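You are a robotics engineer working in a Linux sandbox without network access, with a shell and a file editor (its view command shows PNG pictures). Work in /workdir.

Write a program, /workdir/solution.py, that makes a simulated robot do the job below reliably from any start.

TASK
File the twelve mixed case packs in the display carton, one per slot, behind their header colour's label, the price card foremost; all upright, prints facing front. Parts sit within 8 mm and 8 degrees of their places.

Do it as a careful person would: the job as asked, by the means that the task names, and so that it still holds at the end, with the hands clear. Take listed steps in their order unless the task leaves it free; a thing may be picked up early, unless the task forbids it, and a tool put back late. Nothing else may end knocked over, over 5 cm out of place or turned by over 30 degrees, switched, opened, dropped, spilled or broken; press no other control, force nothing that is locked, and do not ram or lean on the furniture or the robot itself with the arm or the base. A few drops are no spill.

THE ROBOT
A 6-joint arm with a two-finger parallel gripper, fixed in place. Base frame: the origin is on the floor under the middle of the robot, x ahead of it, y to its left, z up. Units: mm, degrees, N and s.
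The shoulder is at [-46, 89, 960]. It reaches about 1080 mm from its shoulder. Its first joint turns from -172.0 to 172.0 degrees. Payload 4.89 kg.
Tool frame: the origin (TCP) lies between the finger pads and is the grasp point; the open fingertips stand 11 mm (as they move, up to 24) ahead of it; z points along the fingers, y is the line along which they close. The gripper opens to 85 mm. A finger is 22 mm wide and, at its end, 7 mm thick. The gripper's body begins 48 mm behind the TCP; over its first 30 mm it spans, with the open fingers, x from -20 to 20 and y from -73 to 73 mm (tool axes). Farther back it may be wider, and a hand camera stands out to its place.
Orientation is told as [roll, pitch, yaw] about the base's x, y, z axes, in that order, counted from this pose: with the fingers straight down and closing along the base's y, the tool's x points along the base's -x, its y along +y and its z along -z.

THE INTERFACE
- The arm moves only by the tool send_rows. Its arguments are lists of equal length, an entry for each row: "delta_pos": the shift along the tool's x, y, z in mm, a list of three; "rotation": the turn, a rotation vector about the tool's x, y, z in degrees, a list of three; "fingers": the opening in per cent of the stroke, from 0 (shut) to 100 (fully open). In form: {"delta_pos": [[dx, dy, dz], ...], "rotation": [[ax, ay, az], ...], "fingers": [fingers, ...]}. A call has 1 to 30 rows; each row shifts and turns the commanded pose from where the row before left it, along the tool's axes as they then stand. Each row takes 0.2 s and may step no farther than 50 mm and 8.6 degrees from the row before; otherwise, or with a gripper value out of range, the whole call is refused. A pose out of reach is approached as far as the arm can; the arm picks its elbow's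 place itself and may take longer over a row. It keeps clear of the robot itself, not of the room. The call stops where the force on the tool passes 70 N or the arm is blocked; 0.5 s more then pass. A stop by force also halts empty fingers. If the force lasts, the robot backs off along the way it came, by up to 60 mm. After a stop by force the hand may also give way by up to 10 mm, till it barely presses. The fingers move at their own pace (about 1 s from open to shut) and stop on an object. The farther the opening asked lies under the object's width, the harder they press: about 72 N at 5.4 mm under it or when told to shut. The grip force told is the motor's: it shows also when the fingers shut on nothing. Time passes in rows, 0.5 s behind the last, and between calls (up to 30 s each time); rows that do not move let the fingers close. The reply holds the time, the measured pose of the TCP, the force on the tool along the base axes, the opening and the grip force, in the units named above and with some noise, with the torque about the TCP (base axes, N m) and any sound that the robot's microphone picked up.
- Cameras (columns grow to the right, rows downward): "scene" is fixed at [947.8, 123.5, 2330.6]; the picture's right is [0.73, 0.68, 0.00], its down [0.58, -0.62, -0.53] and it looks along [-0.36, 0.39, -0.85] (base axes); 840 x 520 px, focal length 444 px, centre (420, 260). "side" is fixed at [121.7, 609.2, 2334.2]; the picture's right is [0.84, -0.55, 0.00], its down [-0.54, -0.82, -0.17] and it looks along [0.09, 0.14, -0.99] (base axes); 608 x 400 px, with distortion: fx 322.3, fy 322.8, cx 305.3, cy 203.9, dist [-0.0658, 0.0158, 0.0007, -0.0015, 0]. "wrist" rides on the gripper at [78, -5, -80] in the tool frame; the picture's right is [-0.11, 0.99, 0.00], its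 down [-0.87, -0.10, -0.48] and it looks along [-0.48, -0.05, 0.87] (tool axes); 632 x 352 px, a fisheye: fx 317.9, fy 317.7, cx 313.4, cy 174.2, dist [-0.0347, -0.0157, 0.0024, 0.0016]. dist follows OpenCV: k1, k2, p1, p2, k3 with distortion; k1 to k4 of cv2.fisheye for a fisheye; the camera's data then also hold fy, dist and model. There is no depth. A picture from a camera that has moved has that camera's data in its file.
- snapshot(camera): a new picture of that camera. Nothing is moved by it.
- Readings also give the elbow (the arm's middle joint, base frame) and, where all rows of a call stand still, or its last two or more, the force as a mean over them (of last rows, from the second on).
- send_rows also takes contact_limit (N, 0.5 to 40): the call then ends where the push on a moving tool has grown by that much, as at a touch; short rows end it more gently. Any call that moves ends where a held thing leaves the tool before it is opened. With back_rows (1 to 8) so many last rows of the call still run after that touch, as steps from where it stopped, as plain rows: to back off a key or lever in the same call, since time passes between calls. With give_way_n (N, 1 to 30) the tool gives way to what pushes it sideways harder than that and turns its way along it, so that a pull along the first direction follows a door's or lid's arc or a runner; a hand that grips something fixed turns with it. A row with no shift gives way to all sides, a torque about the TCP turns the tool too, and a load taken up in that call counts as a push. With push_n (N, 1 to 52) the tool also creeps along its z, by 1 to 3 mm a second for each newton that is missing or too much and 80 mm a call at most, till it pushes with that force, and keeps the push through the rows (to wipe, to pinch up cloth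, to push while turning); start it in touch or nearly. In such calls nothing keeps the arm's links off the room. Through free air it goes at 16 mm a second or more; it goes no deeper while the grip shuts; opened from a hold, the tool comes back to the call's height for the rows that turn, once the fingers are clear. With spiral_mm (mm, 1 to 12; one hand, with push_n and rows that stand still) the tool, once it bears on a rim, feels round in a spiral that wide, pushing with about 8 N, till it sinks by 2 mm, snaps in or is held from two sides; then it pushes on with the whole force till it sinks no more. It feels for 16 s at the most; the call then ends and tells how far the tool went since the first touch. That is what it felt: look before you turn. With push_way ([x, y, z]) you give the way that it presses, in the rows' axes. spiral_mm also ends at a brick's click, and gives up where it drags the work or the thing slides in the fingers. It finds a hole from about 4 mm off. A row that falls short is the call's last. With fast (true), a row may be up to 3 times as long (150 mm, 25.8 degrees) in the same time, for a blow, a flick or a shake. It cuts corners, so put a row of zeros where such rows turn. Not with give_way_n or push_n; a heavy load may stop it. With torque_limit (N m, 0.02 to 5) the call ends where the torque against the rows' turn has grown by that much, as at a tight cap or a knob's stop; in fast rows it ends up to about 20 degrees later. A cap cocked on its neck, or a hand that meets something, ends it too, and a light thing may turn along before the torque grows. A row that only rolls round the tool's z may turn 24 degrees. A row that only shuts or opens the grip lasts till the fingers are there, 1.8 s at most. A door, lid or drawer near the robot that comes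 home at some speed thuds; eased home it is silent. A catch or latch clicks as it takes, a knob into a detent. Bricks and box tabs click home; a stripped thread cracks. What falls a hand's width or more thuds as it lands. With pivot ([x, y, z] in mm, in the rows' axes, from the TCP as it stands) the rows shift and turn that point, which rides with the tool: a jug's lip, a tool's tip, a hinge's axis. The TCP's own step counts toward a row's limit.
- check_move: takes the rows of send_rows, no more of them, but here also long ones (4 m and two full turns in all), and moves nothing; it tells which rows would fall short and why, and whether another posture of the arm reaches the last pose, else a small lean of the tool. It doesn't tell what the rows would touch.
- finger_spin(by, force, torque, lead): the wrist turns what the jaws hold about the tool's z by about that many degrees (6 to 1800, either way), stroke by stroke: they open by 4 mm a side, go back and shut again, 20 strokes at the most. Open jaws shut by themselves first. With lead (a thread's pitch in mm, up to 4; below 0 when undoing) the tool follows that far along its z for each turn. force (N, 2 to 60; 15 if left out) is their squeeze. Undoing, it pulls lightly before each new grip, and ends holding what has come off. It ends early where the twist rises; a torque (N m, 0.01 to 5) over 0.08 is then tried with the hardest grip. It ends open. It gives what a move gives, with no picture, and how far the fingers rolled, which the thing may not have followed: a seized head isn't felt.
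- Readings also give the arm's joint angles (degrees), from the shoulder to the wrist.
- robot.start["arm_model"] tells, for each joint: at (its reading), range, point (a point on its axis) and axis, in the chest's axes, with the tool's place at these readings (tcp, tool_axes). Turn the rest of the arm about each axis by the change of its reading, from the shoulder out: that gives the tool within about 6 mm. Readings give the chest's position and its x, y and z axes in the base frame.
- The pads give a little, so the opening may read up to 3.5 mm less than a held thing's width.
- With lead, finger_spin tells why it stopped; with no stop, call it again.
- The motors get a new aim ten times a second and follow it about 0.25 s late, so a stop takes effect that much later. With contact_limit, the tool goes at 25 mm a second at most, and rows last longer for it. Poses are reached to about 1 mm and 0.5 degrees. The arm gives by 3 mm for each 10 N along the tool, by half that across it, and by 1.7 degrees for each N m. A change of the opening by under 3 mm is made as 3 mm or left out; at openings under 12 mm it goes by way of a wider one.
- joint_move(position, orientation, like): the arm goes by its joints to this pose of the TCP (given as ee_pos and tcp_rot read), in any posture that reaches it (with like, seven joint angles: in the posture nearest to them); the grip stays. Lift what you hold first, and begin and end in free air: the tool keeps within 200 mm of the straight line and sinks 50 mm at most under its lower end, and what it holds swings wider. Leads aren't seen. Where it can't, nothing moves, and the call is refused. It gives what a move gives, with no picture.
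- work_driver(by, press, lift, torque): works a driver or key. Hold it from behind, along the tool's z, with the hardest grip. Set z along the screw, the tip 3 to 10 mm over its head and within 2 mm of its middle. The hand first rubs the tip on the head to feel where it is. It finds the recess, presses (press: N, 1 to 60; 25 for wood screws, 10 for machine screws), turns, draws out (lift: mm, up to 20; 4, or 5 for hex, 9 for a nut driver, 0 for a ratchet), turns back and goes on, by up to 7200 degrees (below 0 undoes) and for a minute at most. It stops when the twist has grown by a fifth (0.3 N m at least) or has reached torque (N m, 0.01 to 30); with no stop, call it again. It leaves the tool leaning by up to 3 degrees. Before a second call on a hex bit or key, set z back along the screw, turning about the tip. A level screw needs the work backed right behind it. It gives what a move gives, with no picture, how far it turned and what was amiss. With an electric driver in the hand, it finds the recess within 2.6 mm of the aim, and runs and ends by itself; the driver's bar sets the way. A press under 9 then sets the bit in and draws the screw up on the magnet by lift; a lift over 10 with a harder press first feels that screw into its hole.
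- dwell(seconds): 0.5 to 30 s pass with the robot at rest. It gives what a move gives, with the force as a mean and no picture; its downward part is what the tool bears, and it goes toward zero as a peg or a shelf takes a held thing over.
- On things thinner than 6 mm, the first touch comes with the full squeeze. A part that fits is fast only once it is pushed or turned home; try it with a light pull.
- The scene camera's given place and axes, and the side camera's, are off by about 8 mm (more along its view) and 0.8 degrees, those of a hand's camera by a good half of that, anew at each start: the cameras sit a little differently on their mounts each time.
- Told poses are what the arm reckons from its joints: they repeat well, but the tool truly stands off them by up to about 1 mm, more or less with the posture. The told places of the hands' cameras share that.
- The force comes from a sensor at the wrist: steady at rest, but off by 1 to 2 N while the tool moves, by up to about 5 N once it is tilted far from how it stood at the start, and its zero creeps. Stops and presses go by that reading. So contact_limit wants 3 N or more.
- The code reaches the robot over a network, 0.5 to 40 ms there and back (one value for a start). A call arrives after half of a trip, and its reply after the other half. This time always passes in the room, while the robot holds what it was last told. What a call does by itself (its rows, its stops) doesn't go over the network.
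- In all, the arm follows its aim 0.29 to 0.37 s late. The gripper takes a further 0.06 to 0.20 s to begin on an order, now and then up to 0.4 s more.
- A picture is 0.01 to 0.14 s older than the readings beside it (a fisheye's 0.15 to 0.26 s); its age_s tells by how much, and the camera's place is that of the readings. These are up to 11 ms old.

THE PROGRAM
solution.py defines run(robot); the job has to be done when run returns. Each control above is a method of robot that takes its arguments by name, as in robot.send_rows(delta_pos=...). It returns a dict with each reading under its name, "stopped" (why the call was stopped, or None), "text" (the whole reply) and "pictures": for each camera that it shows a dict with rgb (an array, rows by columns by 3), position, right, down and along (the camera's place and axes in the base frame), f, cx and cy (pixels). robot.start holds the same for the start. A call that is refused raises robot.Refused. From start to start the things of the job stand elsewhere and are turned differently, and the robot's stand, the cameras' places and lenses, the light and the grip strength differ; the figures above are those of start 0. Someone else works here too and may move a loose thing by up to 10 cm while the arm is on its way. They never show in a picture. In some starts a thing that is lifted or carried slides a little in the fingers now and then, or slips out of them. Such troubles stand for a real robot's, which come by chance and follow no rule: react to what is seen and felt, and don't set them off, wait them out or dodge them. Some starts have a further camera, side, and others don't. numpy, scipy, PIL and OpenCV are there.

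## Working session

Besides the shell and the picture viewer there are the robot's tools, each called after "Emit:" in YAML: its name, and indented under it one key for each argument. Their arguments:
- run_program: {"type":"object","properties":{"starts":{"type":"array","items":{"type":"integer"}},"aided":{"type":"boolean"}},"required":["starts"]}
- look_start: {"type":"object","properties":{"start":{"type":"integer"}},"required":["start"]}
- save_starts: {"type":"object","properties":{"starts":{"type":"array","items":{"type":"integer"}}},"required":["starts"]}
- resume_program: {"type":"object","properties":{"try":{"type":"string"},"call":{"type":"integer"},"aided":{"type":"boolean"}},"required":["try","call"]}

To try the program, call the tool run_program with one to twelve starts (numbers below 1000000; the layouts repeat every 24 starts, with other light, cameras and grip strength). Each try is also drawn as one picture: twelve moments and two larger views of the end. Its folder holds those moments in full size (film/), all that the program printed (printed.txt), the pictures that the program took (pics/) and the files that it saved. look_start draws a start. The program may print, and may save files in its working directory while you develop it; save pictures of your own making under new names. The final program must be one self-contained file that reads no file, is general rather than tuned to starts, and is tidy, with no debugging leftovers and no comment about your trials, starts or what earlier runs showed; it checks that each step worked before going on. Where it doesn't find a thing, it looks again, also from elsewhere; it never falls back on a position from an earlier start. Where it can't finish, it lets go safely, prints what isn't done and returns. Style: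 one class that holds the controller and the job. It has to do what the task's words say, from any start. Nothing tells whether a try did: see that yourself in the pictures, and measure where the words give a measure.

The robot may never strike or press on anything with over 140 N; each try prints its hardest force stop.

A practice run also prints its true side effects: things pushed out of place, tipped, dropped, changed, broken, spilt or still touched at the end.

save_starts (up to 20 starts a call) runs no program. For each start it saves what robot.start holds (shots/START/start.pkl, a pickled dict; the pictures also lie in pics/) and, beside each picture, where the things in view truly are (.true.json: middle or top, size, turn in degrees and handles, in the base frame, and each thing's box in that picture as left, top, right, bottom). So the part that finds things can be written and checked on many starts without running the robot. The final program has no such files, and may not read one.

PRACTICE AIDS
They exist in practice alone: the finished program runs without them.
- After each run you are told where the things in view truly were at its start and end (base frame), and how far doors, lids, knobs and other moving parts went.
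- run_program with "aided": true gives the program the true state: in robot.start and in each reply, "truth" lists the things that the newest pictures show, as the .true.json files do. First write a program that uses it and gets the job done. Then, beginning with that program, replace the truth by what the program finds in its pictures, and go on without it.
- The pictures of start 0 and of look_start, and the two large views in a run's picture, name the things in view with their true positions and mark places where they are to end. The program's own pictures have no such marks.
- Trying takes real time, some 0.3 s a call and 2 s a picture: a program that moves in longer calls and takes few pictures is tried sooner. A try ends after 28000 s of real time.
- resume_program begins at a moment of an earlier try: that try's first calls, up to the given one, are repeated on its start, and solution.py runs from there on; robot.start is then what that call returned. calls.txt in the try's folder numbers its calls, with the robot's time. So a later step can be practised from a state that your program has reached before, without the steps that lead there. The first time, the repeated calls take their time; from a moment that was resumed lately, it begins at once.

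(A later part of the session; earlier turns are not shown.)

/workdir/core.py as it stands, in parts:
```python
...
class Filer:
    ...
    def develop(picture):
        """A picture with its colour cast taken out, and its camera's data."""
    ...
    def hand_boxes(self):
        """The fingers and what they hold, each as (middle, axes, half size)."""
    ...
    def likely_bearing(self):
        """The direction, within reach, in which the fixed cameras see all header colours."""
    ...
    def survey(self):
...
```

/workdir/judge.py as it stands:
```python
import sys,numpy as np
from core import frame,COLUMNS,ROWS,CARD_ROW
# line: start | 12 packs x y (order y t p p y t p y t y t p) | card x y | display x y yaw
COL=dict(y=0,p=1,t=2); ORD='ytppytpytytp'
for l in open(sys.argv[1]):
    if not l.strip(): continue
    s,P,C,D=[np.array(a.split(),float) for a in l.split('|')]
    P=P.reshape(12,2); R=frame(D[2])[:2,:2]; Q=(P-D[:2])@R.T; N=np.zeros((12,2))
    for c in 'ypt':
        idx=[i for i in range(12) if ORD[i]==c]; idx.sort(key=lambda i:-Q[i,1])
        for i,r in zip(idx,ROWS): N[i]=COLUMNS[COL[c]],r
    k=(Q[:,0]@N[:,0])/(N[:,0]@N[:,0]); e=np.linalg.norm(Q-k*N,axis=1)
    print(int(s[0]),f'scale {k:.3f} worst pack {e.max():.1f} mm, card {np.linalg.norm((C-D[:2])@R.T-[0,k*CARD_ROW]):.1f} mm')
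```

Emit:
run_program:
  starts: [600001,600027,600053,600079,600105,600131,600157,600183,600209,600235,600261,600287]

```text
start 600001: the program ran to its end; ended at 113 s after 67 calls; force stops 0; side effects: none; picture: runs/039_start600001/film.png
truly, at the start (base frame, mm): yellow-topped case pack middle [273.0, 850.0, 863.0], turned 49.0 degrees; teal-topped case pack middle [248.0, 872.0, 863.0], turned 49.0 degrees; pink-topped case pack middle [223.0, 894.0, 863.0], turned 49.0 degrees; pink-topped case pack middle [759.0, 394.0, 863.0], turned -137.0 degrees; yellow-topped case pack middle [781.0, 369.0, 863.0], turned -137.0 degrees; teal-topped case pack middle [349.0, 785.0, 863.0], turned 49.0 degrees; pink-topped case pack middle [693.0, 464.0, 863.0], turned -137.0 degrees; yellow-topped case pack middle [712.0, 443.0, 863.0], turned -137.0 degrees; teal-topped case pack middle [301.0, 826.0, 863.0], turned 50.0 degrees; yellow-topped case pack middle [326.0, 805.0, 863.0], turned 49.0 degrees; teal-topped case pack middle [738.0, 415.0, 863.0], turned -137.0 degrees; pink-topped case pack middle [807.0, 343.0, 863.0], turned -137.0 degrees; price card middle [688.0, 349.0, 793.0], turned -47.0 degrees
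truly, at the end (base frame, mm): yellow-topped case pack middle [273.0, 850.0, 863.0], turned 49.0 degrees; teal-topped case pack middle [248.0, 872.0, 863.0], turned 49.0 degrees; pink-topped case pack middle [223.0, 894.0, 863.0], turned 49.0 degrees; pink-topped case pack middle [759.0, 394.0, 863.0], turned -137.0 degrees; yellow-topped case pack middle [781.0, 369.0, 863.0], turned -137.0 degrees; teal-topped case pack middle [349.0, 785.0, 863.0], turned 49.0 degrees; pink-topped case pack middle [693.0, 464.0, 863.0], turned -137.0 degrees; yellow-topped case pack middle [712.0, 443.0, 863.0], turned -137.0 degrees; teal-topped case pack middle [301.0, 826.0, 863.0], turned 50.0 degrees; yellow-topped case pack middle [326.0, 805.0, 863.0], turned 49.0 degrees; teal-topped case pack middle [738.0, 415.0, 863.0], turned -137.0 degrees; pink-topped case pack middle [807.0, 343.0, 863.0], turned -137.0 degrees; price card middle [688.0, 349.0, 793.0], turned -47.0 degrees; display carton middle [494.0, 607.0, 772.0], turned -35.0 degrees
Stopped early: the display carton could not be measured.
Not done: nothing was filed.

start 600027: the program ran to its end; ended at 1294 s after 679 calls; force stops 0; side effects: none; picture: runs/039_start600027/film.png
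truly, at the start (base frame, mm): yellow-topped case pack middle [185.0, 825.0, 874.0], turned 54.0 degrees; teal-topped case pack middle [756.0, 335.0, 874.0], turned 53.0 degrees; pink-topped case pack middle [785.0, 313.0, 874.0], turned 53.0 degrees; pink-topped case pack middle [244.0, 782.0, 874.0], turned 54.0 degrees; yellow-topped case pack middle [274.0, 760.0, 874.0], turned 54.0 degrees; teal-topped case pack middle [155.0, 846.0, 874.0], turned 54.0 degrees; pink-topped case pack middle [698.0, 380.0, 874.0], turned -127.0 degrees; yellow-topped case pack middle [214.0, 803.0, 874.0], turned -126.0 degrees; teal-topped case pack middle [640.0, 424.0, 874.0], turned -127.0 degrees; yellow-topped case pack middle [727.0, 357.0, 874.0], turned -127.0 degrees; teal-topped case pack middle [669.0, 402.0, 874.0], turned -127.0 degrees; pink-topped case pack middle [303.0, 739.0, 874.0], turned -126.0 degrees; price card middle [661.0, 295.0, 796.0], turned -37.0 degrees; display carton middle [475.0, 570.0, 773.0], turned -39.0 degrees; delivery carton middle [221.0, 775.0, 773.0], turned -36.0 degrees
truly, at the end (base frame, mm): yellow-topped case pack middle [357.0, 609.0, 874.0], turned -39.0 degrees; teal-topped case pack middle [536.0, 461.0, 874.0], turned -39.0 degrees; pink-topped case pack middle [449.0, 540.0, 874.0], turned -39.0 degrees; pink-topped case pack middle [471.0, 566.0, 874.0], turned -39.0 degrees; yellow-topped case pack middle [402.0, 667.0, 874.0], turned -39.0 degrees; teal-topped case pack middle [562.0, 492.0, 874.0], turned -39.0 degrees; pink-topped case pack middle [511.0, 614.0, 874.0], turned -39.0 degrees; yellow-topped case pack middle [381.0, 638.0, 874.0], turned -40.0 degrees; teal-topped case pack middle [604.0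, 543.0, 874.0], turned -39.0 degrees; yellow-topped case pack middle [422.0, 690.0, 874.0], turned -39.0 degrees; teal-topped case pack middle [582.0, 514.0, 874.0], turned -39.0 degrees; pink-topped case pack middle [489.0, 589.0, 874.0], turned -39.0 degrees; price card middle [430.0, 514.0, 796.0], turned -39.0 degrees; display carton middle [475.0, 570.0, 773.0], turned -39.0 degrees
Everything is filed.

start 600053: the program ran to its end; ended at 1174 s after 606 calls; force stops 0; side effects: none; picture: runs/039_start600053/film.png
truly, at the start (base frame, mm): yellow-topped case pack middle [228.0, 764.0, 876.0], turned 45.0 degrees; teal-topped case pack middle [177.0, 815.0, 876.0], turned 45.0 degrees; pink-topped case pack middle [765.0, 307.0, 876.0], turned -132.0 degrees; pink-topped case pack middle [151.0, 841.0, 876.0], turned 45.0 degrees; yellow-topped case pack middle [202.0, 789.0, 876.0], turned 45.0 degrees; teal-topped case pack middle [684.0, 381.0, 876.0], turned -132.0 degrees; pink-topped case pack middle [281.0, 711.0, 876.0], turned 45.0 degrees; yellow-topped case pack middle [658.0, 404.0, 876.0], turned -132.0 degrees; teal-topped case pack middle [255.0, 737.0, 876.0], turned 45.0 degrees; yellow-topped case pack middle [740.0, 330.0, 876.0], turned -132.0 degrees; teal-topped case pack middle [712.0, 355.0, 876.0], turned -132.0 degrees; pink-topped case pack middle [631.0, 429.0, 876.0], turned -132.0 degrees; price card middle [641.0, 298.0, 798.0], turned -42.0 degrees; delivery carton middle [688.0, 351.0, 775.0], turned -42.0 degrees; display carton middle [456.0, 563.0, 775.0], turned -42.0 degrees
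truly, at the end (base frame, mm): yellow-topped case pack middle [385.0, 656.0, 876.0], turned -42.0 degrees; teal-topped case pack middle [511.0, 450.0, 876.0], turned -42.0 degrees; pink-topped case pack middle [429.0, 533.0, 876.0], turned -42.0 degrees; pink-topped case pack middle [449.0, 555.0, 876.0], turned -42.0 degrees; yellow-topped case pack middle [362.0, 632.0, 876.0], turned -42.0 degrees; teal-topped case pack middle [584.0, 531.0, 876.0], turned -42.0 degrees; pink-topped case pack middle [472.0, 578.0, 876.0], turned -42.0 degrees; yellow-topped case pack middle [408.0, 684.0, 876.0], turned -42.0 degrees; teal-topped case pack middle [539.0, 481.0, 876.0], turned -42.0 degrees; yellow-topped case pack middle [342.0, 613.0, 876.0], turned -42.0 degrees; teal-topped case pack middle [562.0, 506.0, 876.0], turned -42.0 degrees; pink-topped case pack middle [497.0, 608.0, 876.0], turned -42.0 degrees; price card middle [408.0, 511.0, 798.0], turned -42.0 degrees; display carton middle [456.0, 563.0, 775.0], turned -42.0 degrees
Everything is filed.

start 600079: the program ran to its end; ended at 1234 s after 627 calls; force stops 0; side effects: none; picture: runs/039_start600079/film.png
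truly, at the start (base frame, mm): yellow-topped case pack middle [822.0, 232.0, 890.0], turned -134.0 degrees; teal-topped case pack middle [412.0, 672.0, 890.0], turned 43.0 degrees; pink-topped case pack middle [769.0, 283.0, 890.0], turned -134.0 degrees; pink-topped case pack middle [742.0, 309.0, 890.0], turned -134.0 degrees; yellow-topped case pack middle [361.0, 726.0, 890.0], turned 43.0 degrees; teal-topped case pack middle [437.0, 646.0, 890.0], turned 43.0 degrees; pink-topped case pack middle [849.0, 207.0, 890.0], turned -134.0 degrees; yellow-topped case pack middle [387.0, 699.0, 890.0], turned 43.0 degrees; teal-topped case pack middle [311.0, 779.0, 890.0], turned 43.0 degrees; yellow-topped case pack middle [796.0, 257.0, 890.0], turned -134.0 degrees; teal-topped case pack middle [875.0, 181.0, 890.0], turned -134.0 degrees; pink-topped case pack middle [336.0, 752.0, 890.0], turned 43.0 degrees; price card middle [749.0, 177.0, 812.0], turned -44.0 degrees; delivery carton middle [798.0, 228.0, 789.0], turned -44.0 degrees
truly, at the end (base frame, mm): yellow-topped case pack middle [520.0, 569.0, 890.0], turned -46.0 degrees; teal-topped case pack middle [681.0, 396.0, 890.0], turned -46.0 degrees; pink-topped case pack middle [607.0, 487.0, 890.0], turned -46.0 degrees; pink-topped case pack middle [626.0, 506.0, 890.0], turned -46.0 degrees; yellow-topped case pack middle [472.0, 522.0, 890.0], turned -46.0 degrees; teal-topped case pack middle [709.0, 423.0, 890.0], turned -47.0 degrees; pink-topped case pack middle [552.0, 436.0, 890.0], turned -46.0 degrees; yellow-topped case pack middle [502.0, 550.0, 890.0], turned -46.0 degrees; teal-topped case pack middle [658.0, 373.0, 890.0], turned -46.0 degrees; yellow-topped case pack middle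 [548.0, 596.0, 890.0], turned -47.0 degrees; teal-topped case pack middle [636.0, 356.0, 890.0], turned -46.0 degrees; pink-topped case pack middle [580.0, 464.0, 890.0], turned -46.0 degrees; price card middle [534.0, 418.0, 812.0], turned -47.0 degrees; display carton middle [585.0, 467.0, 789.0], turned -46.0 degrees
Everything is filed.

start 600105: the program ran to its end; ended at 1217 s after 645 calls; force stops 0; side effects: none; picture: runs/039_start600105/film.png
truly, at the start (base frame, mm): yellow-topped case pack middle [858.0, 280.0, 878.0], turned -137.0 degrees; teal-topped case pack middle [316.0, 800.0, 878.0], turned 40.0 degrees; pink-topped case pack middle [810.0, 331.0, 878.0], turned -137.0 degrees; pink-topped case pack middle [361.0, 745.0, 878.0], turned 40.0 degrees; yellow-topped case pack middle [384.0, 718.0, 878.0], turned 40.0 degrees; teal-topped case pack middle [761.0, 383.0, 878.0], turned -137.0 degrees; pink-topped case pack middle [293.0, 827.0, 878.0], turned 40.0 degrees; yellow-topped case pack middle [406.0, 691.0, 878.0], turned 40.0 degrees; teal-topped case pack middle [786.0, 357.0, 878.0], turned -137.0 degrees; yellow-topped case pack middle [883.0, 254.0, 878.0], turned -137.0 degrees; teal-topped case pack middle [338.0, 773.0, 878.0], turned 40.0 degrees; pink-topped case pack middle [834.0, 305.0, 878.0], turned -137.0 degrees; price card middle [760.0, 256.0, 803.0], turned -47.0 degrees
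truly, at the end (base frame, mm): yellow-topped case pack middle [500.0, 607.0, 878.0], turned -50.0 degrees; teal-topped case pack middle [618.0, 410.0, 878.0], turned -50.0 degrees; pink-topped case pack middle [623.0, 565.0, 878.0], turned -50.0 degrees; pink-topped case pack middle [575.0, 522.0, 878.0], turned -50.0 degrees; yellow-topped case pack middle [526.0, 632.0, 878.0], turned -50.0 degrees; teal-topped case pack middle [698.0, 476.0, 878.0], turned -50.0 degrees; pink-topped case pack middle [545.0, 498.0, 878.0], turned -50.0 degrees; yellow-topped case pack middle [553.0, 650.0, 878.0], turned -50.0 degrees; teal-topped case pack middle [668.0, 454.0, 878.0], turned -50.0 degrees; yellow-topped case pack middle [473.0, 585.0, 878.0], turned -50.0 degrees; teal-topped case pack middle [643.0, 431.0, 878.0], turned -50.0 degrees; pink-topped case pack middle [599.0, 542.0, 878.0], turned -50.0 degrees; price card middle [527.0, 481.0, 803.0], turned -50.0 degrees; display carton middle [579.0, 526.0, 780.0], turned -50.0 degrees; delivery carton middle [333.0, 749.0, 780.0], turned -50.0 degrees
Everything is filed.

start 600131: the program ran to its end; ended at 1098 s after 600 calls; force stops 0; side effects: none; picture: runs/039_start600131/film.png
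truly, at the start (base frame, mm): yellow-topped case pack middle [393.0, 761.0, 884.0], turned -145.0 degrees; teal-topped case pack middle [357.0, 813.0, 884.0], turned 35.0 degrees; pink-topped case pack middle [417.0, 728.0, 884.0], turned 35.0 degrees; pink-topped case pack middle [337.0, 841.0, 884.0], turned -145.0 degrees; yellow-topped case pack middle [377.0, 784.0, 884.0], turned 35.0 degrees; teal-topped case pack middle [433.0, 705.0, 884.0], turned 35.0 degrees; pink-topped case pack middle [855.0, 319.0, 884.0], turned 39.0 degrees; yellow-topped case pack middle [829.0, 351.0, 884.0], turned 39.0 degrees; teal-topped case pack middle [895.0, 271.0, 884.0], turned -141.0 degrees; yellow-topped case pack middle [784.0, 405.0, 884.0], turned 39.0 degrees; teal-topped case pack middle [811.0, 373.0, 884.0], turned -141.0 degrees; pink-topped case pack middle [877.0, 292.0, 884.0], turned 39.0 degrees; price card middle [776.0, 281.0, 810.0], turned -51.0 degrees
truly, at the end (base frame, mm): yellow-topped case pack middle [522.0, 617.0, 884.0], turned -41.0 degrees; teal-topped case pack middle [689.0, 470.0, 884.0], turned -41.0 degrees; pink-topped case pack middle [622.0, 564.0, 884.0], turned -41.0 degrees; pink-topped case pack middle [600.0, 539.0, 884.0], turned -41.0 degrees; yellow-topped case pack middle [501.0, 592.0, 884.0], turned -41.0 degrees; teal-topped case pack middle [709.0, 494.0, 884.0], turned -41.0 degrees; pink-topped case pack middle [648.0, 592.0, 884.0], turned -41.0 degrees; yellow-topped case pack middle [545.0, 640.0, 884.0], turned -41.0 degrees; teal-topped case pack middle [666.0, 446.0, 884.0], turned -41.0 degrees; yellow-topped case pack middle [561.0, 661.0, 884.0], turned -41.0 degrees; teal-topped case pack middle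 [730.0, 519.0, 884.0], turned -41.0 degrees; pink-topped case pack middle [583.0, 518.0, 884.0], turned -41.0 degrees; price card middle [562.0, 496.0, 810.0], turned -41.0 degrees; display carton middle [609.0, 547.0, 788.0], turned -41.0 degrees; delivery carton middle [828.0, 323.0, 788.0], turned -51.0 degrees
Everything is filed.

start 600157: the program ran to its end; ended at 1233 s after 650 calls; force stops 0; side effects: none; picture: runs/039_start600157/film.png
truly, at the start (base frame, mm): yellow-topped case pack middle [230.0, 743.0, 875.0], turned 51.0 degrees; teal-topped case pack middle [290.0, 694.0, 875.0], turned 51.0 degrees; pink-topped case pack middle [318.0, 672.0, 875.0], turned -129.0 degrees; pink-topped case pack middle [202.0, 765.0, 875.0], turned 51.0 degrees; yellow-topped case pack middle [345.0, 650.0, 875.0], turned 51.0 degrees; teal-topped case pack middle [263.0, 716.0, 875.0], turned -129.0 degrees; pink-topped case pack middle [745.0, 254.0, 875.0], turned 51.0 degrees; yellow-topped case pack middle [689.0, 298.0, 875.0], turned -129.0 degrees; teal-topped case pack middle [712.0, 281.0, 875.0], turned -129.0 degrees; yellow-topped case pack middle [795.0, 214.0, 875.0], turned 51.0 degrees; teal-topped case pack middle [767.0, 236.0, 875.0], turned -129.0 degrees; pink-topped case pack middle [656.0, 325.0, 875.0], turned -129.0 degrees; price card middle [674.0, 199.0, 799.0], turned -39.0 degrees; display carton middle [492.0, 482.0, 777.0], turned -37.0 degrees
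truly, at the end (base frame, mm): yellow-topped case pack middle [392.0, 540.0, 875.0], turned -37.0 degrees; teal-topped case pack middle [600.0, 438.0, 875.0], turned -37.0 degrees; pink-topped case pack middle [484.0, 473.0, 875.0], turned -37.0 degrees; pink-topped case pack middle [469.0, 451.0, 875.0], turned -37.0 degrees; yellow-topped case pack middle [418.0, 572.0, 875.0], turned -37.0 degrees; teal-topped case pack middle [581.0, 411.0, 875.0], turned -37.0 degrees; pink-topped case pack middle [508.0, 505.0, 875.0], turned -37.0 degrees; yellow-topped case pack middle [434.0, 594.0, 875.0], turned -37.0 degrees; teal-topped case pack middle [616.0, 459.0, 875.0], turned -36.0 degrees; yellow-topped case pack middle [373.0, 515.0, 875.0], turned -37.0 degrees; teal-topped case pack middle [557.0, 379.0, 875.0], turned -37.0 degrees; pink-topped case pack middle [527.0, 529.0, 875.0], turned -37.0 degrees; price card middle [451.0, 427.0, 799.0], turned -37.0 degrees; display carton middle [492.0, 482.0, 777.0], turned -37.0 degrees
Everything is filed.

start 600183: the program ran to its end; ended at 1935 s after 983 calls; force stops 0; side effects: none; picture: runs/039_start600183/film.png
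truly, at the start (base frame, mm): yellow-topped case pack middle [159.0, 861.0, 863.0], turned 55.0 degrees; teal-topped case pack middle [269.0, 784.0, 863.0], turned 55.0 degrees; pink-topped case pack middle [738.0, 379.0, 863.0], turned -133.0 degrees; pink-topped case pack middle [291.0, 767.0, 863.0], turned 55.0 degrees; yellow-topped case pack middle [209.0, 825.0, 863.0], turned 55.0 degrees; teal-topped case pack middle [241.0, 803.0, 863.0], turned 55.0 degrees; pink-topped case pack middle [665.0, 448.0, 863.0], turned -133.0 degrees; yellow-topped case pack middle [645.0, 467.0, 863.0], turned -133.0 degrees; teal-topped case pack middle [714.0, 402.0, 863.0], turned -133.0 degrees; yellow-topped case pack middle [763.0, 356.0, 863.0], turned -133.0 degrees; teal-topped case pack middle [187.0, 842.0, 863.0], turned 55.0 degrees; pink-topped case pack middle [690.0, 425.0, 863.0], turned -133.0 degrees; price card middle [647.0, 351.0, 791.0], turned -43.0 degrees; delivery carton middle [692.0, 399.0, 770.0], turned -43.0 degrees
truly, at the end (base frame, mm): yellow-topped case pack middle [362.0, 657.0, 863.0], turned -50.0 degrees; teal-topped case pack middle [528.0, 515.0, 863.0], turned -50.0 degrees; pink-topped case pack middle [409.0, 556.0, 863.0], turned -50.0 degrees; pink-topped case pack middle [434.0, 578.0, 863.0], turned -50.0 degrees; yellow-topped case pack middle [386.0, 678.0, 863.0], turned -49.0 degrees; teal-topped case pack middle [503.0, 497.0, 863.0], turned -50.0 degrees; pink-topped case pack middle [475.0, 612.0, 863.0], turned -50.0 degrees; yellow-topped case pack middle [413.0, 699.0, 863.0], turned -50.0 degrees; teal-topped case pack middle [545.0, 529.0, 863.0], turned -50.0 degrees; yellow-topped case pack middle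 [333.0, 632.0, 863.0], turned -50.0 degrees; teal-topped case pack middle [478.0, 475.0, 863.0], turned -50.0 degrees; pink-topped case pack middle [458.0, 598.0, 863.0], turned -50.0 degrees; price card middle [388.0, 536.0, 791.0], turned -49.0 degrees; display carton middle [437.0, 579.0, 770.0], turned -50.0 degrees; delivery carton middle [215.0, 800.0, 770.0], turned -35.0 degrees
Everything is filed.

start 600209: the program ran to its end; ended at 1111 s after 601 calls; force stops 0; side effects: none; picture: runs/039_start600209/film.png
truly, at the start (base frame, mm): yellow-topped case pack middle [227.0, 805.0, 874.0], turned 40.0 degrees; teal-topped case pack middle [249.0, 778.0, 874.0], turned 40.0 degrees; pink-topped case pack middle [809.0, 239.0, 874.0], turned -136.0 degrees; pink-topped case pack middle [293.0, 725.0, 874.0], turned 40.0 degrees; yellow-topped case pack middle [688.0, 362.0, 874.0], turned 44.0 degrees; teal-topped case pack middle [717.0, 333.0, 874.0], turned -136.0 degrees; pink-topped case pack middle [765.0, 284.0, 874.0], turned 45.0 degrees; yellow-topped case pack middle [338.0, 672.0, 874.0], turned 40.0 degrees; teal-topped case pack middle [275.0, 747.0, 874.0], turned 40.0 degrees; yellow-topped case pack middle [737.0, 313.0, 874.0], turned 44.0 degrees; teal-topped case pack middle [785.0, 263.0, 874.0], turned -135.0 degrees; pink-topped case pack middle [315.0, 698.0, 874.0], turned -140.0 degrees; price card middle [690.0, 238.0, 800.0], turned -46.0 degrees; display carton middle [515.0, 515.0, 778.0], turned -36.0 degrees
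truly, at the end (base frame, mm): yellow-topped case pack middle [403.0, 549.0, 874.0], turned -36.0 degrees; teal-topped case pack middle [602.0, 446.0, 874.0], turned -36.0 degrees; pink-topped case pack middle [493.0, 483.0, 874.0], turned -36.0 degrees; pink-topped case pack middle [512.0, 511.0, 874.0], turned -36.0 degrees; yellow-topped case pack middle [459.0, 627.0, 874.0], turned -36.0 degrees; teal-topped case pack middle [639.0, 494.0, 874.0], turned -36.0 degrees; pink-topped case pack middle [551.0, 563.0, 874.0], turned -36.0 degrees; yellow-topped case pack middle [424.0, 575.0, 874.0], turned -36.0 degrees; teal-topped case pack middle [621.0, 472.0, 874.0], turned -36.0 degrees; yellow-topped case pack middle [438.0, 596.0, 874.0], turned -36.0 degrees; teal-topped case pack middle [584.0, 418.0, 874.0], turned -36.0 degrees; pink-topped case pack middle [532.0, 536.0, 874.0], turned -36.0 degrees; price card middle [476.0, 461.0, 800.0], turned -36.0 degrees; display carton middle [515.0, 515.0, 778.0], turned -36.0 degrees
Everything is filed.

start 600235: the program ran to its end; ended at 1274 s after 697 calls; force stops 0; side effects: none; picture: runs/039_start600235/film.png
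truly, at the start (base frame, mm): yellow-topped case pack middle [860.0, 203.0, 862.0], turned -143.0 degrees; teal-topped case pack middle [884.0, 170.0, 862.0], turned -143.0 degrees; pink-topped case pack middle [421.0, 672.0, 862.0], turned 38.0 degrees; pink-topped case pack middle [442.0, 647.0, 862.0], turned 38.0 degrees; yellow-topped case pack middle [919.0, 124.0, 862.0], turned 37.0 degrees; teal-topped case pack middle [482.0, 595.0, 862.0], turned 38.0 degrees; pink-topped case pack middle [462.0, 621.0, 862.0], turned -142.0 degrees; yellow-topped case pack middle [845.0, 223.0, 862.0], turned -143.0 degrees; teal-topped case pack middle [385.0, 718.0, 862.0], turned 38.0 degrees; yellow-topped case pack middle [822.0, 254.0, 862.0], turned 37.0 degrees; teal-topped case pack middle [900.0, 150.0, 862.0], turned -143.0 degrees; pink-topped case pack middle [401.0, 698.0, 862.0], turned -142.0 degrees; price card middle [807.0, 138.0, 792.0], turned -53.0 degrees; delivery carton middle [420.0, 646.0, 772.0], turned -52.0 degrees
truly, at the end (base frame, mm): yellow-topped case pack middle [524.0, 464.0, 862.0], turned -46.0 degrees; teal-topped case pack middle [712.0, 356.0, 862.0], turned -46.0 degrees; pink-topped case pack middle [596.0, 389.0, 862.0], turned -46.0 degrees; pink-topped case pack middle [618.0, 411.0, 862.0], turned -47.0 degrees; yellow-topped case pack middle [507.0, 447.0, 862.0], turned -46.0 degrees; teal-topped case pack middle [692.0, 338.0, 862.0], turned -46.0 degrees; pink-topped case pack middle [644.0, 437.0, 862.0], turned -46.0 degrees; yellow-topped case pack middle [550.0, 490.0, 862.0], turned -46.0 degrees; teal-topped case pack middle [671.0, 317.0, 862.0], turned -46.0 degrees; yellow-topped case pack middle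 [573.0, 512.0, 862.0], turned -46.0 degrees; teal-topped case pack middle [651.0, 295.0, 862.0], turned -46.0 degrees; pink-topped case pack middle [578.0, 371.0, 862.0], turned -46.0 degrees; price card middle [557.0, 353.0, 792.0], turned -46.0 degrees; display carton middle [603.0, 397.0, 772.0], turned -46.0 degrees; delivery carton middle [420.0, 646.0, 772.0], turned -52.0 degrees
Everything is filed.

start 600261: the program ran to its end; ended at 1020 s after 557 calls; force stops 0; side effects: none; picture: runs/039_start600261/film.png
truly, at the start (base frame, mm): yellow-topped case pack middle [772.0, 287.0, 869.0], turned 51.0 degrees; teal-topped case pack middle [720.0, 330.0, 869.0], turned 51.0 degrees; pink-topped case pack middle [227.0, 733.0, 869.0], turned 33.0 degrees; pink-topped case pack middle [668.0, 372.0, 869.0], turned 51.0 degrees; yellow-topped case pack middle [642.0, 393.0, 869.0], turned 51.0 degrees; teal-topped case pack middle [264.0, 677.0, 869.0], turned 33.0 degrees; pink-topped case pack middle [282.0, 650.0, 869.0], turned -147.0 degrees; yellow-topped case pack middle [694.0, 351.0, 869.0], turned -129.0 degrees; teal-topped case pack middle [245.0, 705.0, 869.0], turned -147.0 degrees; yellow-topped case pack middle [208.0, 761.0, 869.0], turned -147.0 degrees; teal-topped case pack middle [190.0, 789.0, 869.0], turned -147.0 degrees; pink-topped case pack middle [746.0, 308.0, 869.0], turned -129.0 degrees; price card middle [657.0, 274.0, 798.0], turned -39.0 degrees; delivery carton middle [223.0, 707.0, 777.0], turned -57.0 degrees; display carton middle [454.0, 512.0, 777.0], turned -47.0 degrees; bare phone case middle [425.0, 829.0, 755.0], turned -39.0 degrees
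truly, at the end (base frame, mm): yellow-topped case pack middle [351.0, 563.0, 869.0], turned -47.0 degrees; teal-topped case pack middle [564.0, 470.0, 869.0], turned -47.0 degrees; pink-topped case pack middle [450.0, 509.0, 869.0], turned -47.0 degrees; pink-topped case pack middle [496.0, 552.0, 869.0], turned -47.0 degrees; yellow-topped case pack middle [420.0, 626.0, 869.0], turned -47.0 degrees; teal-topped case pack middle [543.0, 447.0, 869.0], turned -47.0 degrees; pink-topped case pack middle [473.0, 528.0, 869.0], turned -47.0 degrees; yellow-topped case pack middle [397.0, 604.0, 869.0], turned -47.0 degrees; teal-topped case pack middle [519.0, 427.0, 869.0], turned -47.0 degrees; yellow-topped case pack middle [379.0, 587.0, 869.0], turned -47.0 degrees; teal-topped case pack middle [496.0, 404.0, 869.0], turned -47.0 degrees; pink-topped case pack middle [428.0, 488.0, 869.0], turned -47.0 degrees; price card middle [406.0, 470.0, 798.0], turned -47.0 degrees; display carton middle [454.0, 512.0, 777.0], turned -47.0 degrees; delivery carton middle [223.0, 707.0, 777.0], turned -57.0 degrees
Everything is filed.

start 600287: the program ran to its end; ended at 1204 s after 643 calls; force stops 0; side effects: none; picture: runs/039_start600287/film.png
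truly, at the start (base frame, mm): yellow-topped case pack middle [387.0, 777.0, 860.0], turned 57.0 degrees; teal-topped case pack middle [359.0, 795.0, 860.0], turned 57.0 degrees; pink-topped case pack middle [419.0, 756.0, 860.0], turned 57.0 degrees; pink-topped case pack middle [853.0, 368.0, 860.0], turned -151.0 degrees; yellow-topped case pack middle [471.0, 723.0, 860.0], turned 57.0 degrees; teal-topped case pack middle [503.0, 703.0, 860.0], turned 57.0 degrees; pink-topped case pack middle [901.0, 282.0, 860.0], turned -151.0 degrees; yellow-topped case pack middle [920.0, 248.0, 860.0], turned -151.0 degrees; teal-topped case pack middle [885.0, 310.0, 860.0], turned -151.0 degrees; yellow-topped case pack middle [447.0, 738.0, 860.0], turned 57.0 degrees; teal-topped case pack middle [869.0, 339.0, 860.0], turned -151.0 degrees; pink-topped case pack middle [936.0, 219.0, 860.0], turned -151.0 degrees; price card middle [823.0, 254.0, 790.0], turned -61.0 degrees; display carton middle [646.0, 492.0, 769.0], turned -42.0 degrees
truly, at the end (base frame, mm): yellow-topped case pack middle [559.0, 555.0, 860.0], turned -42.0 degrees; teal-topped case pack middle [698.0, 392.0, 860.0], turned -42.0 degrees; pink-topped case pack middle [639.0, 484.0, 860.0], turned -42.0 degrees; pink-topped case pack middle [682.0, 532.0, 860.0], turned -42.0 degrees; yellow-topped case pack middle [605.0, 606.0, 860.0], turned -42.0 degrees; teal-topped case pack middle [718.0, 412.0, 860.0], turned -42.0 degrees; pink-topped case pack middle [660.0, 510.0, 860.0], turned -42.0 degrees; yellow-topped case pack middle [539.0, 533.0, 860.0], turned -42.0 degrees; teal-topped case pack middle [743.0, 442.0, 860.0], turned -42.0 degrees; yellow-topped case pack middle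 [583.0, 579.0, 860.0], turned -42.0 degrees; teal-topped case pack middle [763.0, 464.0, 860.0], turned -42.0 degrees; pink-topped case pack middle [618.0, 462.0, 860.0], turned -42.0 degrees; price card middle [603.0, 443.0, 790.0], turned -42.0 degrees; display carton middle [646.0, 492.0, 769.0], turned -42.0 degrees
Everything is filed.
```

```bash
cd /workdir && cat > tmp/ends039.txt <<'EOF'
600027|357 609 536 461 449 540 471 566 402 667 562 492 511 614 381 638 604 543 422 690 582 514 489 589|430 514|475 570 -39
600053|385 656 511 450 429 533 449 555 362 632 584 531 472 578 408 684 539 481 342 613 562 506 497 608|408 511|456 563 -42
600079|520 569 681 396 607 487 626 506 472 522 709 423 552 436 502 550 658 373 548 596 636 356 580 464|534 418|585 467 -46
600105|500 607 618 410 623 565 575 522 526 632 698 476 545 498 553 650 668 454 473 585 643 431 599 542|527 481|579 526 -50
600131|522 617 689 470 622 564 600 539 501 592 709 494 648 592 545 640 666 446 561 661 730 519 583 518|562 496|609 547 -41
600157|392 540 600 438 484 473 469 451 418 572 581 411 508 505 434 594 616 459 373 515 557 379 527 529|451 427|492 482 -37
600183|362 657 528 515 409 556 434 578 386 678 503 497 475 612 413 699 545 529 333 632 478 475 458 598|388 536|437 579 -50
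600209|403 549 602 446 493 483 512 511 459 627 639 494 551 563 424 575 621 472 438 596 584 418 532 536|476 461|515 515 -36
600235|524 464 712 356 596 389 618 411 507 447 692 338 644 437 550 490 671 317 573 512 651 295 578 371|557 353|603 397 -46
600261|351 563 564 470 450 509 496 552 420 626 543 447 473 528 397 604 519 427 379 587 496 404 428 488|406 470|454 512 -47
600287|559 555 698 392 639 484 682 532 605 606 718 412 660 510 539 533 743 442 583 579 763 464 618 462|603 443|646 492 -42
EOF
python3 judge.py tmp/ends039.txt; ls runs/039_start600001/pics | head -60; cat replay.py replay2.py mont.py seq2.py
```

```text
600027 scale 1.082 worst pack 4.4 mm, card 0.5 mm
600053 scale 1.079 worst pack 4.9 mm, card 1.0 mm
600079 scale 1.090 worst pack 7.2 mm, card 1.2 mm
600105 scale 1.051 worst pack 3.3 mm, card 1.2 mm
600131 scale 1.022 worst pack 4.6 mm, card 2.7 mm
600157 scale 1.053 worst pack 5.8 mm, card 1.0 mm
600183 scale 0.993 worst pack 6.6 mm, card 1.5 mm
600209 scale 1.028 worst pack 4.3 mm, card 1.2 mm
600235 scale 0.965 worst pack 5.0 mm, card 0.3 mm
600261 scale 0.989 worst pack 4.8 mm, card 2.5 mm
600287 scale 0.983 worst pack 4.7 mm, card 0.9 mm
000_scene.json
000_scene.png
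000_side.json
000_side.png
000_wrist.json
000_wrist.png
005_wrist.json
005_wrist.png
009_wrist.json
009_wrist.png
013_wrist.json
013_wrist.png
016_wrist.json
016_wrist.png
020_wrist.json
020_wrist.png
024_wrist.json
024_wrist.png
027_wrist.json
027_wrist.png
032_wrist.json
032_wrist.png
036_wrist.json
036_wrist.png
040_wrist.json
040_wrist.png
044_wrist.json
044_wrist.png
048_wrist.json
048_wrist.png
052_wrist.json
052_wrist.png
055_wrist.json
055_wrist.png
060_wrist.json
060_wrist.png
064_wrist.json
064_wrist.png
068_wrist.json
068_wrist.png
072_wrist.json
072_wrist.png
076_wrist.json
076_wrist.png
079_wrist.json
079_wrist.png
083_wrist.json
083_wrist.png
"""Re-reads every pack picture of the unaided runs offline; saves the face samples with the truth."""
import pickle,cv2,sys
from multiprocessing import Pool
from seq2 import *
from core import *
def load(f):
    j={k:(np.array(v) if isinstance(v,list) else v) for k,v in json.load(open(f+'.json')).items()}; j['rgb']=cv2.imread(f+'.png')[...,::-1]; return j
class R(Filer):
    def move(s,*p,**k):
        if p: s.pose=p[-1]
        return True
    def look(s):
        s.k+=1; v=s.develop(load(s.P[s.k][0])); v.hand=s.hand_boxes(); return v
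def one(st):
    start=pickle.load(open(f'shots/{st}/start.pkl','rb')); f=R(SimpleNamespace(start=start)); f.P=pics(st)[1]; f.k=0
    T=json.load(open(f'shots/{st}/pics/000_scene.true.json')); T=T if isinstance(T,list) else T['things']
    f.survey(); out=[]
    for s in f.slots(): s.full=False
    cands=[]
    for slot in f.slots():
        if slot.size is CARD: continue
        for att in range(3):
            class X(Exception): pass
            def stop(): raise X
            f.look=stop
            try: f.read_pack(slot,att)
            except X: cands.append((f.pose[:3]+tool_axes(f.pose)@f.eye,f.pose.copy(),slot,att))
    for name,p,a in f.P[f.k+1:]:
        pic=load(name); c=min(cands,key=lambda c:np.linalg.norm(c[0]-pic['position'])+3*c[3])
        if np.linalg.norm(c[0]-pic['position'])>5 or code(p,a)=='h': continue
        _,f.pose,slot,att=c; v=f.develop(pic); v.hand=f.hand_boxes()
        if slot.carton is f.display: front=True
        else:
            t=min([t for t in T if 'topped' in t['name']],key=lambda t:np.linalg.norm(np.array(t['centre'])-f.in_slot(slot,UP*117)))
            front=(abs(wrap(t['yaw']-f.slot_yaw(slot)))<90)==(np.sign(slot.carton.packs[0].x)>0)
        header=lattice(np.arange(-42.0,43.0,3.0),0.0,np.arange(*HEADER,2.0))
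        out.append(dict(name=name,disp=slot.carton is f.display,front=bool(front),att=att,shares=f.colour_shares([v],f.in_slot(slot,header),slot),rgb=f.face_colours(v,slot,28,90,165)))
    return out
if __name__=='__main__':
    O=sum(Pool(4).map(one,list(D)),[]); pickle.dump(O,open('tmp/faces.pkl','wb')); print(len(O))
"""Rebuilds the program's state at each picture taken with a thing in the hand, and repeats its locate."""
import copy
from replay import *
def states(st):
    start=pickle.load(open(f'shots/{st}/start.pkl','rb')); f=R(SimpleNamespace(start=start)); f.P=pics(st)[1]; f.k=0
    ax=lambda p:Rotation.from_matrix(np.array([p[k] for k in('right','down','along')]).T).as_matrix()
    rel=tool_axes(f.pose).T@ax(start['pictures']['wrist'])
    f.survey(); base=f.display.place.copy(); rest=f.P[f.k+1:]; cur=None; out=[]
    for n,(name,p,a) in enumerate(rest):
        if code(p,a)!='h':
            if cur: cur.full=True; cur=None
            continue
        pic=load(name); A=ax(pic)@rel.T; y,l,t=Rotation.from_matrix(A@FINGERS_DOWN).as_euler('ZXY',degrees=True)
        f.pose=np.r_[pic['position']-A@f.eye,y,l,-t]; f.reading=dict(grip_width=2.0)
        if cur is None:
            src=next((s for c in sorted(f.deliveries,key=lambda c:not c.card.full) for s in ([c.card] if c.card.full and sum(x.full for x in c.packs)<=2 else [x for x in c.packs if x.full])),None)
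            if src: src.full=False
            size=src.size if src else PACK
        tilt=round(f.pose[5]); axs=tool_axes([0,0,0,0,0,tilt])
        f.held=SimpleNamespace(size=size,tilt=tilt,axes=axs,foot=-UP*(size[2]*f.scale-12.5)@axs)
        cur=min(f.display.slots,key=lambda s:np.linalg.norm((f.in_slot(s)-f.held_foot())[:2]))
        v=f.develop(pic); v.hand=f.hand_boxes(); b=f.display.place.copy()
        snap=copy.deepcopy({k:f.__dict__[k] for k in('pose','mount_error','bloom','scale','display','deliveries','held','reading')})
        q=f.search_carton(v,f.display,160.,40.); d=f.display.place-base
        out.append(dict(name=name,state=snap,q=q,d=np.r_[frame(base[3])@d[:3],d[3]],slot=(cur.x,cur.y),base=base))
    return out
if __name__=='__main__':
    S=[s for s in D if s%24 not in(2,19) and s!=30000]
    O=Pool(4).map(states,S); pickle.dump(dict(zip(S,O)),open('tmp/holds.pkl','wb'))
    np.set_printoptions(precision=1,suppress=True)
    for o in sum(O,[]):
        if abs(o['d'][:2]).max()>2.5: print(o['name'][14:-6],o['slot'],round(o['q'],2),o['d'])
    print(len(sum(O,[])),sum(o['q']<.5 for o in sum(O,[])))
import pickle,numpy as np,cv2
for g in range(4):
    ims=[]
    for i in range(g*6,g*6+6):
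        s=pickle.load(open(f'shots/{i}/start.pkl','rb'))
        im=cv2.resize(s['pictures']['scene']['rgb'][:,:,::-1],(840,520)).copy()
        cv2.putText(im,str(i),(10,30),0,1,(0,0,255),2)
        ims.append(im)
    cv2.imwrite(f'tmp/scene{g}.png',np.vstack([np.hstack(ims[k:k+2]) for k in (0,2,4)]))
from seq import *
def code(p,a):
    a=abs(a)
    if a<105: return 'h'          # held over the display
    if a<155: return 'i'          # reading a pack in a delivery carton
    return 'g' if abs(p[0])>165 else 'v'
if __name__=='__main__':
  for s in D:
    d,P=pics(s); c=''.join(code(p,a) for f,p,a in P); k=c.index('i',8)
    items=re.findall(r'[^v]*v+',c[k:]); odd=[]; pos=k
    for it in items:
        if it not in('ighhv','gghhv'): odd.append(f"{it}@{P[pos][0][-9:-6]}")
        pos+=len(it)
    print(s,len(items),odd)
```

```bash
cd /workdir && cat > m3.py <<'EOF'
import sys,glob,cv2,numpy as np
d=sys.argv[1]; F=sorted(glob.glob(d+'/pics/*_wrist.png'),key=lambda f:int(f.split('/')[-1].split('_')[0]))
lo,hi=int(sys.argv[2]),int(sys.argv[3]); cols=int(sys.argv[4]) if len(sys.argv)>4 else 3
ims=[]
for f in F:
    n=int(f.split('/')[-1].split('_')[0])
    if lo<=n<=hi:
        im=cv2.imread(f); cv2.putText(im,str(n),(5,22),0,.8,(0,0,255),2); ims.append(im)
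while len(ims)%cols: ims.append(0*ims[0])
cv2.imwrite('tmp/m.png',np.vstack([np.hstack(ims[k:k+cols]) for k in range(0,len(ims),cols)]))
EOF
python3 m3.py runs/039_start600001 5 36
```

```text
(no output)
```

View /workdir/tmp/m.png

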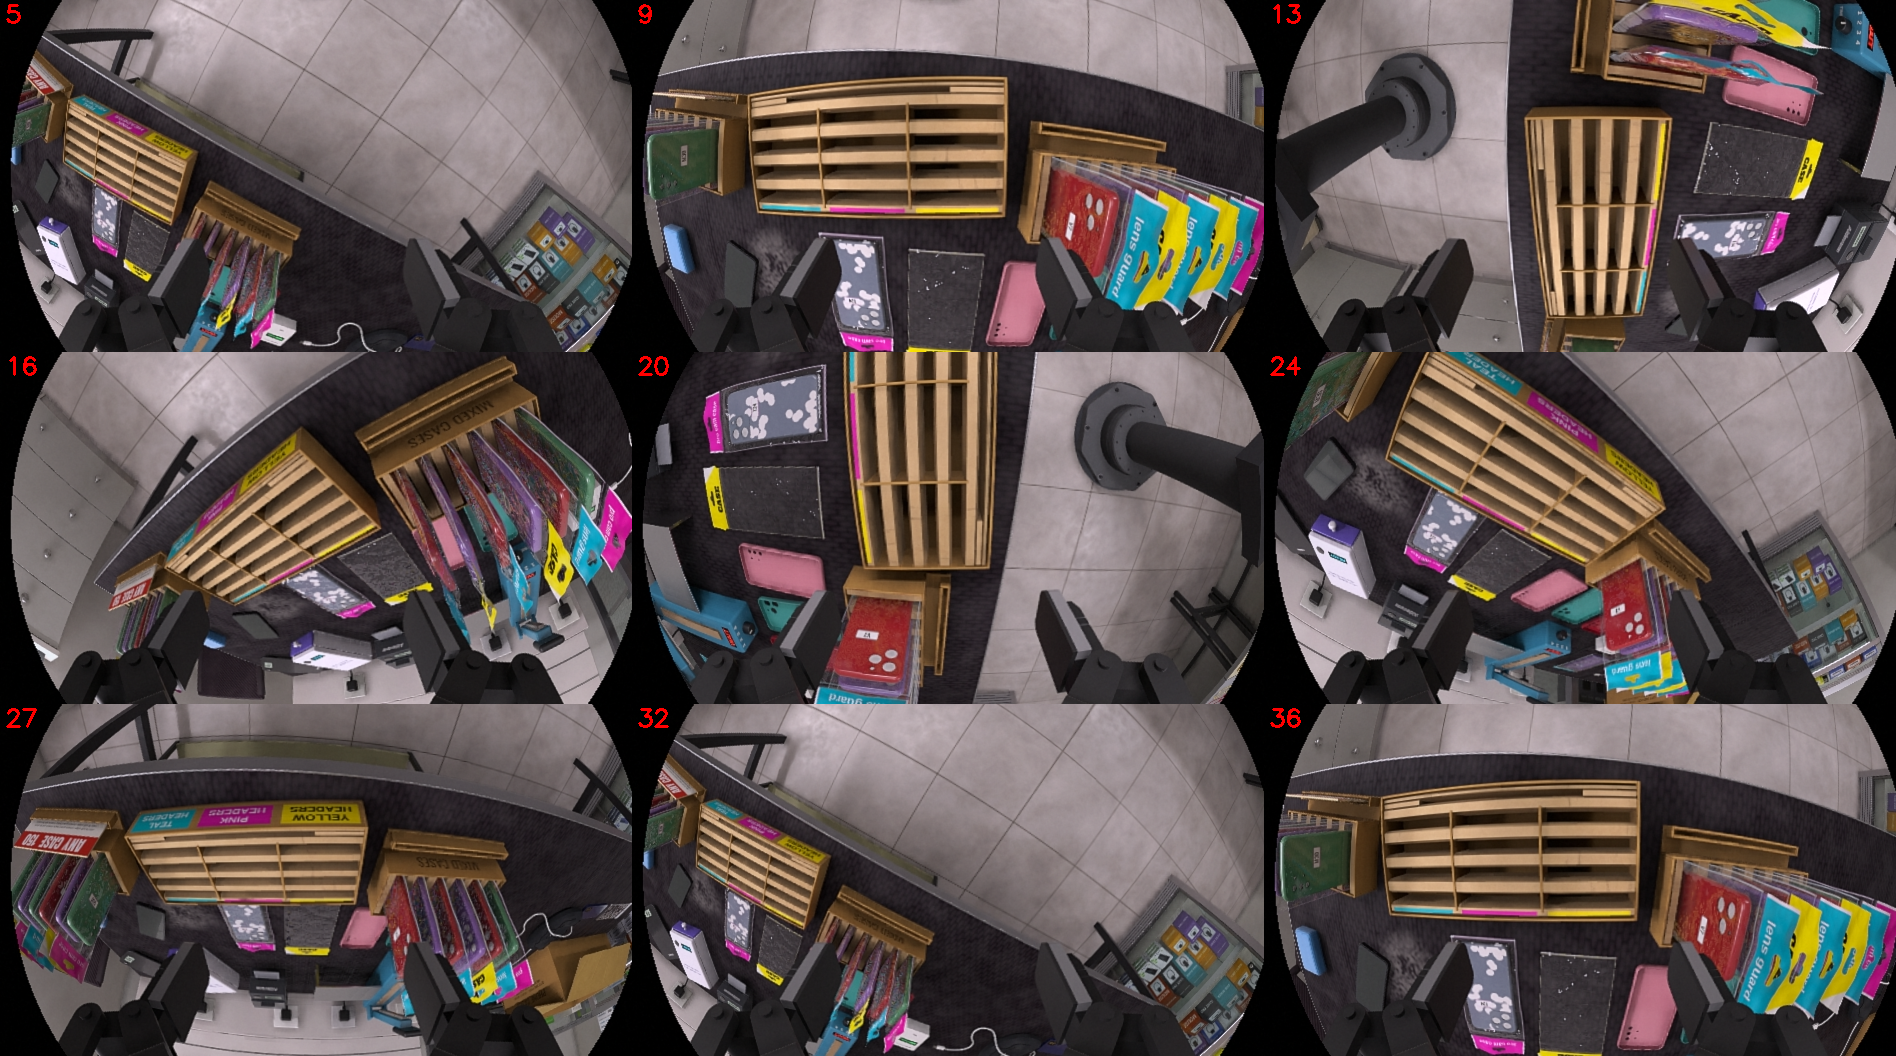

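Emit:
save_starts:
  starts: [600001,600027,600053,600079,600105,600131,600157,600183,600209,600235,600261,600287]

```text
shots/600001: start.pkl, pics/000_scene.true.json, pics/000_wrist.true.json, pics/000_side.true.json
shots/600027: start.pkl, pics/000_scene.true.json, pics/000_wrist.true.json, pics/000_side.true.json
shots/600053: start.pkl, pics/000_scene.true.json, pics/000_wrist.true.json, pics/000_side.true.json
shots/600079: start.pkl, pics/000_scene.true.json, pics/000_wrist.true.json, pics/000_side.true.json
shots/600105: start.pkl, pics/000_scene.true.json, pics/000_wrist.true.json, pics/000_side.true.json
shots/600131: start.pkl, pics/000_scene.true.json, pics/000_wrist.true.json, pics/000_side.true.json
shots/600157: start.pkl, pics/000_scene.true.json, pics/000_wrist.true.json, pics/000_side.true.json
shots/600183: start.pkl, pics/000_scene.true.json, pics/000_wrist.true.json, pics/000_side.true.json
shots/600209: start.pkl, pics/000_scene.true.json, pics/000_wrist.true.json, pics/000_side.true.json
shots/600235: start.pkl, pics/000_scene.true.json, pics/000_wrist.true.json, pics/000_side.true.json
shots/600261: start.pkl, pics/000_scene.true.json, pics/000_wrist.true.json, pics/000_side.true.json
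shots/600287: start.pkl, pics/000_scene.true.json, pics/000_wrist.true.json, pics/000_side.true.json
```

```bash
cd /workdir && cat > rs.py <<'EOF'
import pickle,cv2,sys,json,glob
from core import *
np.set_printoptions(precision=1,suppress=True,linewidth=200)
def load(f):
    j={k:(np.array(v) if isinstance(v,list) else v) for k,v in json.load(open(f+'.json')).items()}; j['rgb']=cv2.imread(f+'.png')[...,::-1]; return j
def wrist(d):
    return [f[:-4] for f in sorted(glob.glob(d+'/pics/*_wrist.png'),key=lambda f:int(f.split('/')[-1].split('_')[0]))]
class R(Filer):
    verbose=True
    def move(s,*p,**k):
        if p: s.pose=p[-1]
        return True
    def look(s):
        s.k+=1; pic=load(s.P[s.k]); v=s.develop(pic); v.hand=s.hand_boxes(); return v
    def search_carton(s,v,c,*a):
        q=super().search_carton(v,c,*a)
        if s.verbose: print(s.P[s.k][-9:],c.name[:3],round(q,2),c.place)
        return q
def make(d):
    st=d.split('start')[-1]
    f=R(SimpleNamespace(start=pickle.load(open(f'shots/{st}/start.pkl','rb')))); f.P=wrist(d); f.k=0; return f
if __name__=='__main__':
    f=make(sys.argv[1]); print('bearing',f.likely_bearing())
    try: f.survey()
    except RuntimeError as e: print(e)
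    print(f.mount_error,f.scale)
EOF
python3 rs.py runs/039_start600001; cat > be.py <<'EOF'
from rs import *
import os
for st in sorted(map(int,os.listdir('shots'))):
    s=pickle.load(open(f'shots/{st}/start.pkl','rb')); f=R(SimpleNamespace(start=s))
    T=json.load(open(f'shots/{st}/pics/000_scene.true.json')); T=T if isinstance(T,list) else T['things']
    c=np.mean([t['centre'] for t in T if 'topped case' in t['name']],0)
    print(st,int(f.likely_bearing()-np.degrees(np.arctan2(c[1],c[0]))),'s' if 'side' in s['pictures'] else '',end=' | ')
EOF
python3 be.py
```

```text
bearing 82.0
005_wrist dis 0.54 [419.6 671.4 728.6 -35.4]
009_wrist dis 0.5 [419.6 671.4 728.6 -35.4]
013_wrist dis 0.43 [419.6 671.4 728.6 -35.4]
016_wrist dis 0.56 [413.9 667.  732.1 -35.5]
020_wrist dis 0.27 [413.9 667.  732.1 -35.5]
024_wrist dis 0.44 [413.9 667.  732.1 -35.5]
027_wrist dis 0.51 [414.  672.8 732.7 -35.5]
032_wrist dis 0.55 [420.  671.2 728.4 -35.4]
036_wrist dis 0.46 [420.  671.2 728.4 -35.4]
040_wrist dis 0.13 [420.  671.2 728.4 -35.4]
044_wrist dis 0.54 [413.7 666.9 731.9 -35.5]
048_wrist dis 0.27 [413.7 666.9 731.9 -35.5]
052_wrist dis 0.46 [413.7 666.9 731.9 -35.5]
055_wrist dis 0.51 [414.3 672.8 732.7 -35.4]
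060_wrist dis 0.55 [419.2 671.1 728.9 -35.4]
064_wrist dis 0.47 [419.2 671.1 728.9 -35.4]
068_wrist dis 0.44 [419.2 671.1 728.9 -35.4]
072_wrist dis 0.56 [413.6 666.7 731.7 -35.5]
076_wrist dis 0.24 [413.6 666.7 731.7 -35.5]
079_wrist dis 0.45 [413.6 666.7 731.7 -35.5]
083_wrist dis 0.51 [414.3 673.  732.7 -35.6]
the display carton could not be measured
[0. 0. 0. 0. 0. 0.] 1.0
0 6 s | 1 1 s | 2 6 s | 3 -5 s | 4 0 s | 5 0 s | 6 7 s | 7 6 s | 8 -15 s | 9 7 s | 10 8 s | 11 10 s | 12 -9 s | 13 -4 s | 14 27 s | 15 14 s | 16 -15 s | 17 0 s | 18 18 s | 19 -15 s | 20 6 s | 21 -12 s | 22 6 s | 23 2 s | 240 3 s | 241 -11 s | 242 5 s | 243 -1 s | 244 3 s | 245 15 s | 246 24 s | 247 0 s | 248 -16 s | 249 0 s | 250 5 s | 251 -5 s | 1212 -3 s | 2413 -1 s | 3614 9 s | 4815 -9 s | 6016 1 s | 7217 10 s | 8418 21 s | 9619 -5 s | 10820 -11 s | 12021 -7 s | 13222 8 s | 14423 5 s | 30000 6 s | 30026 20 s | 30052 0 s | 30078 7 s | 30104 -18 s | 30130 1 s | 30156 0 s | 30182 -9 s | 30208 0 s | 30234 18 s | 30260 19 s | 30286 7 s | 600001 31 s | 600027 -24 s | 600053 21 s | 600079 5 s | 600105 10 s | 600131 -19 s | 600157 0 s | 600183 3 s | 600209 10 s | 600235 -13 s | 600261 -1 s | 600287 6 s | 
```

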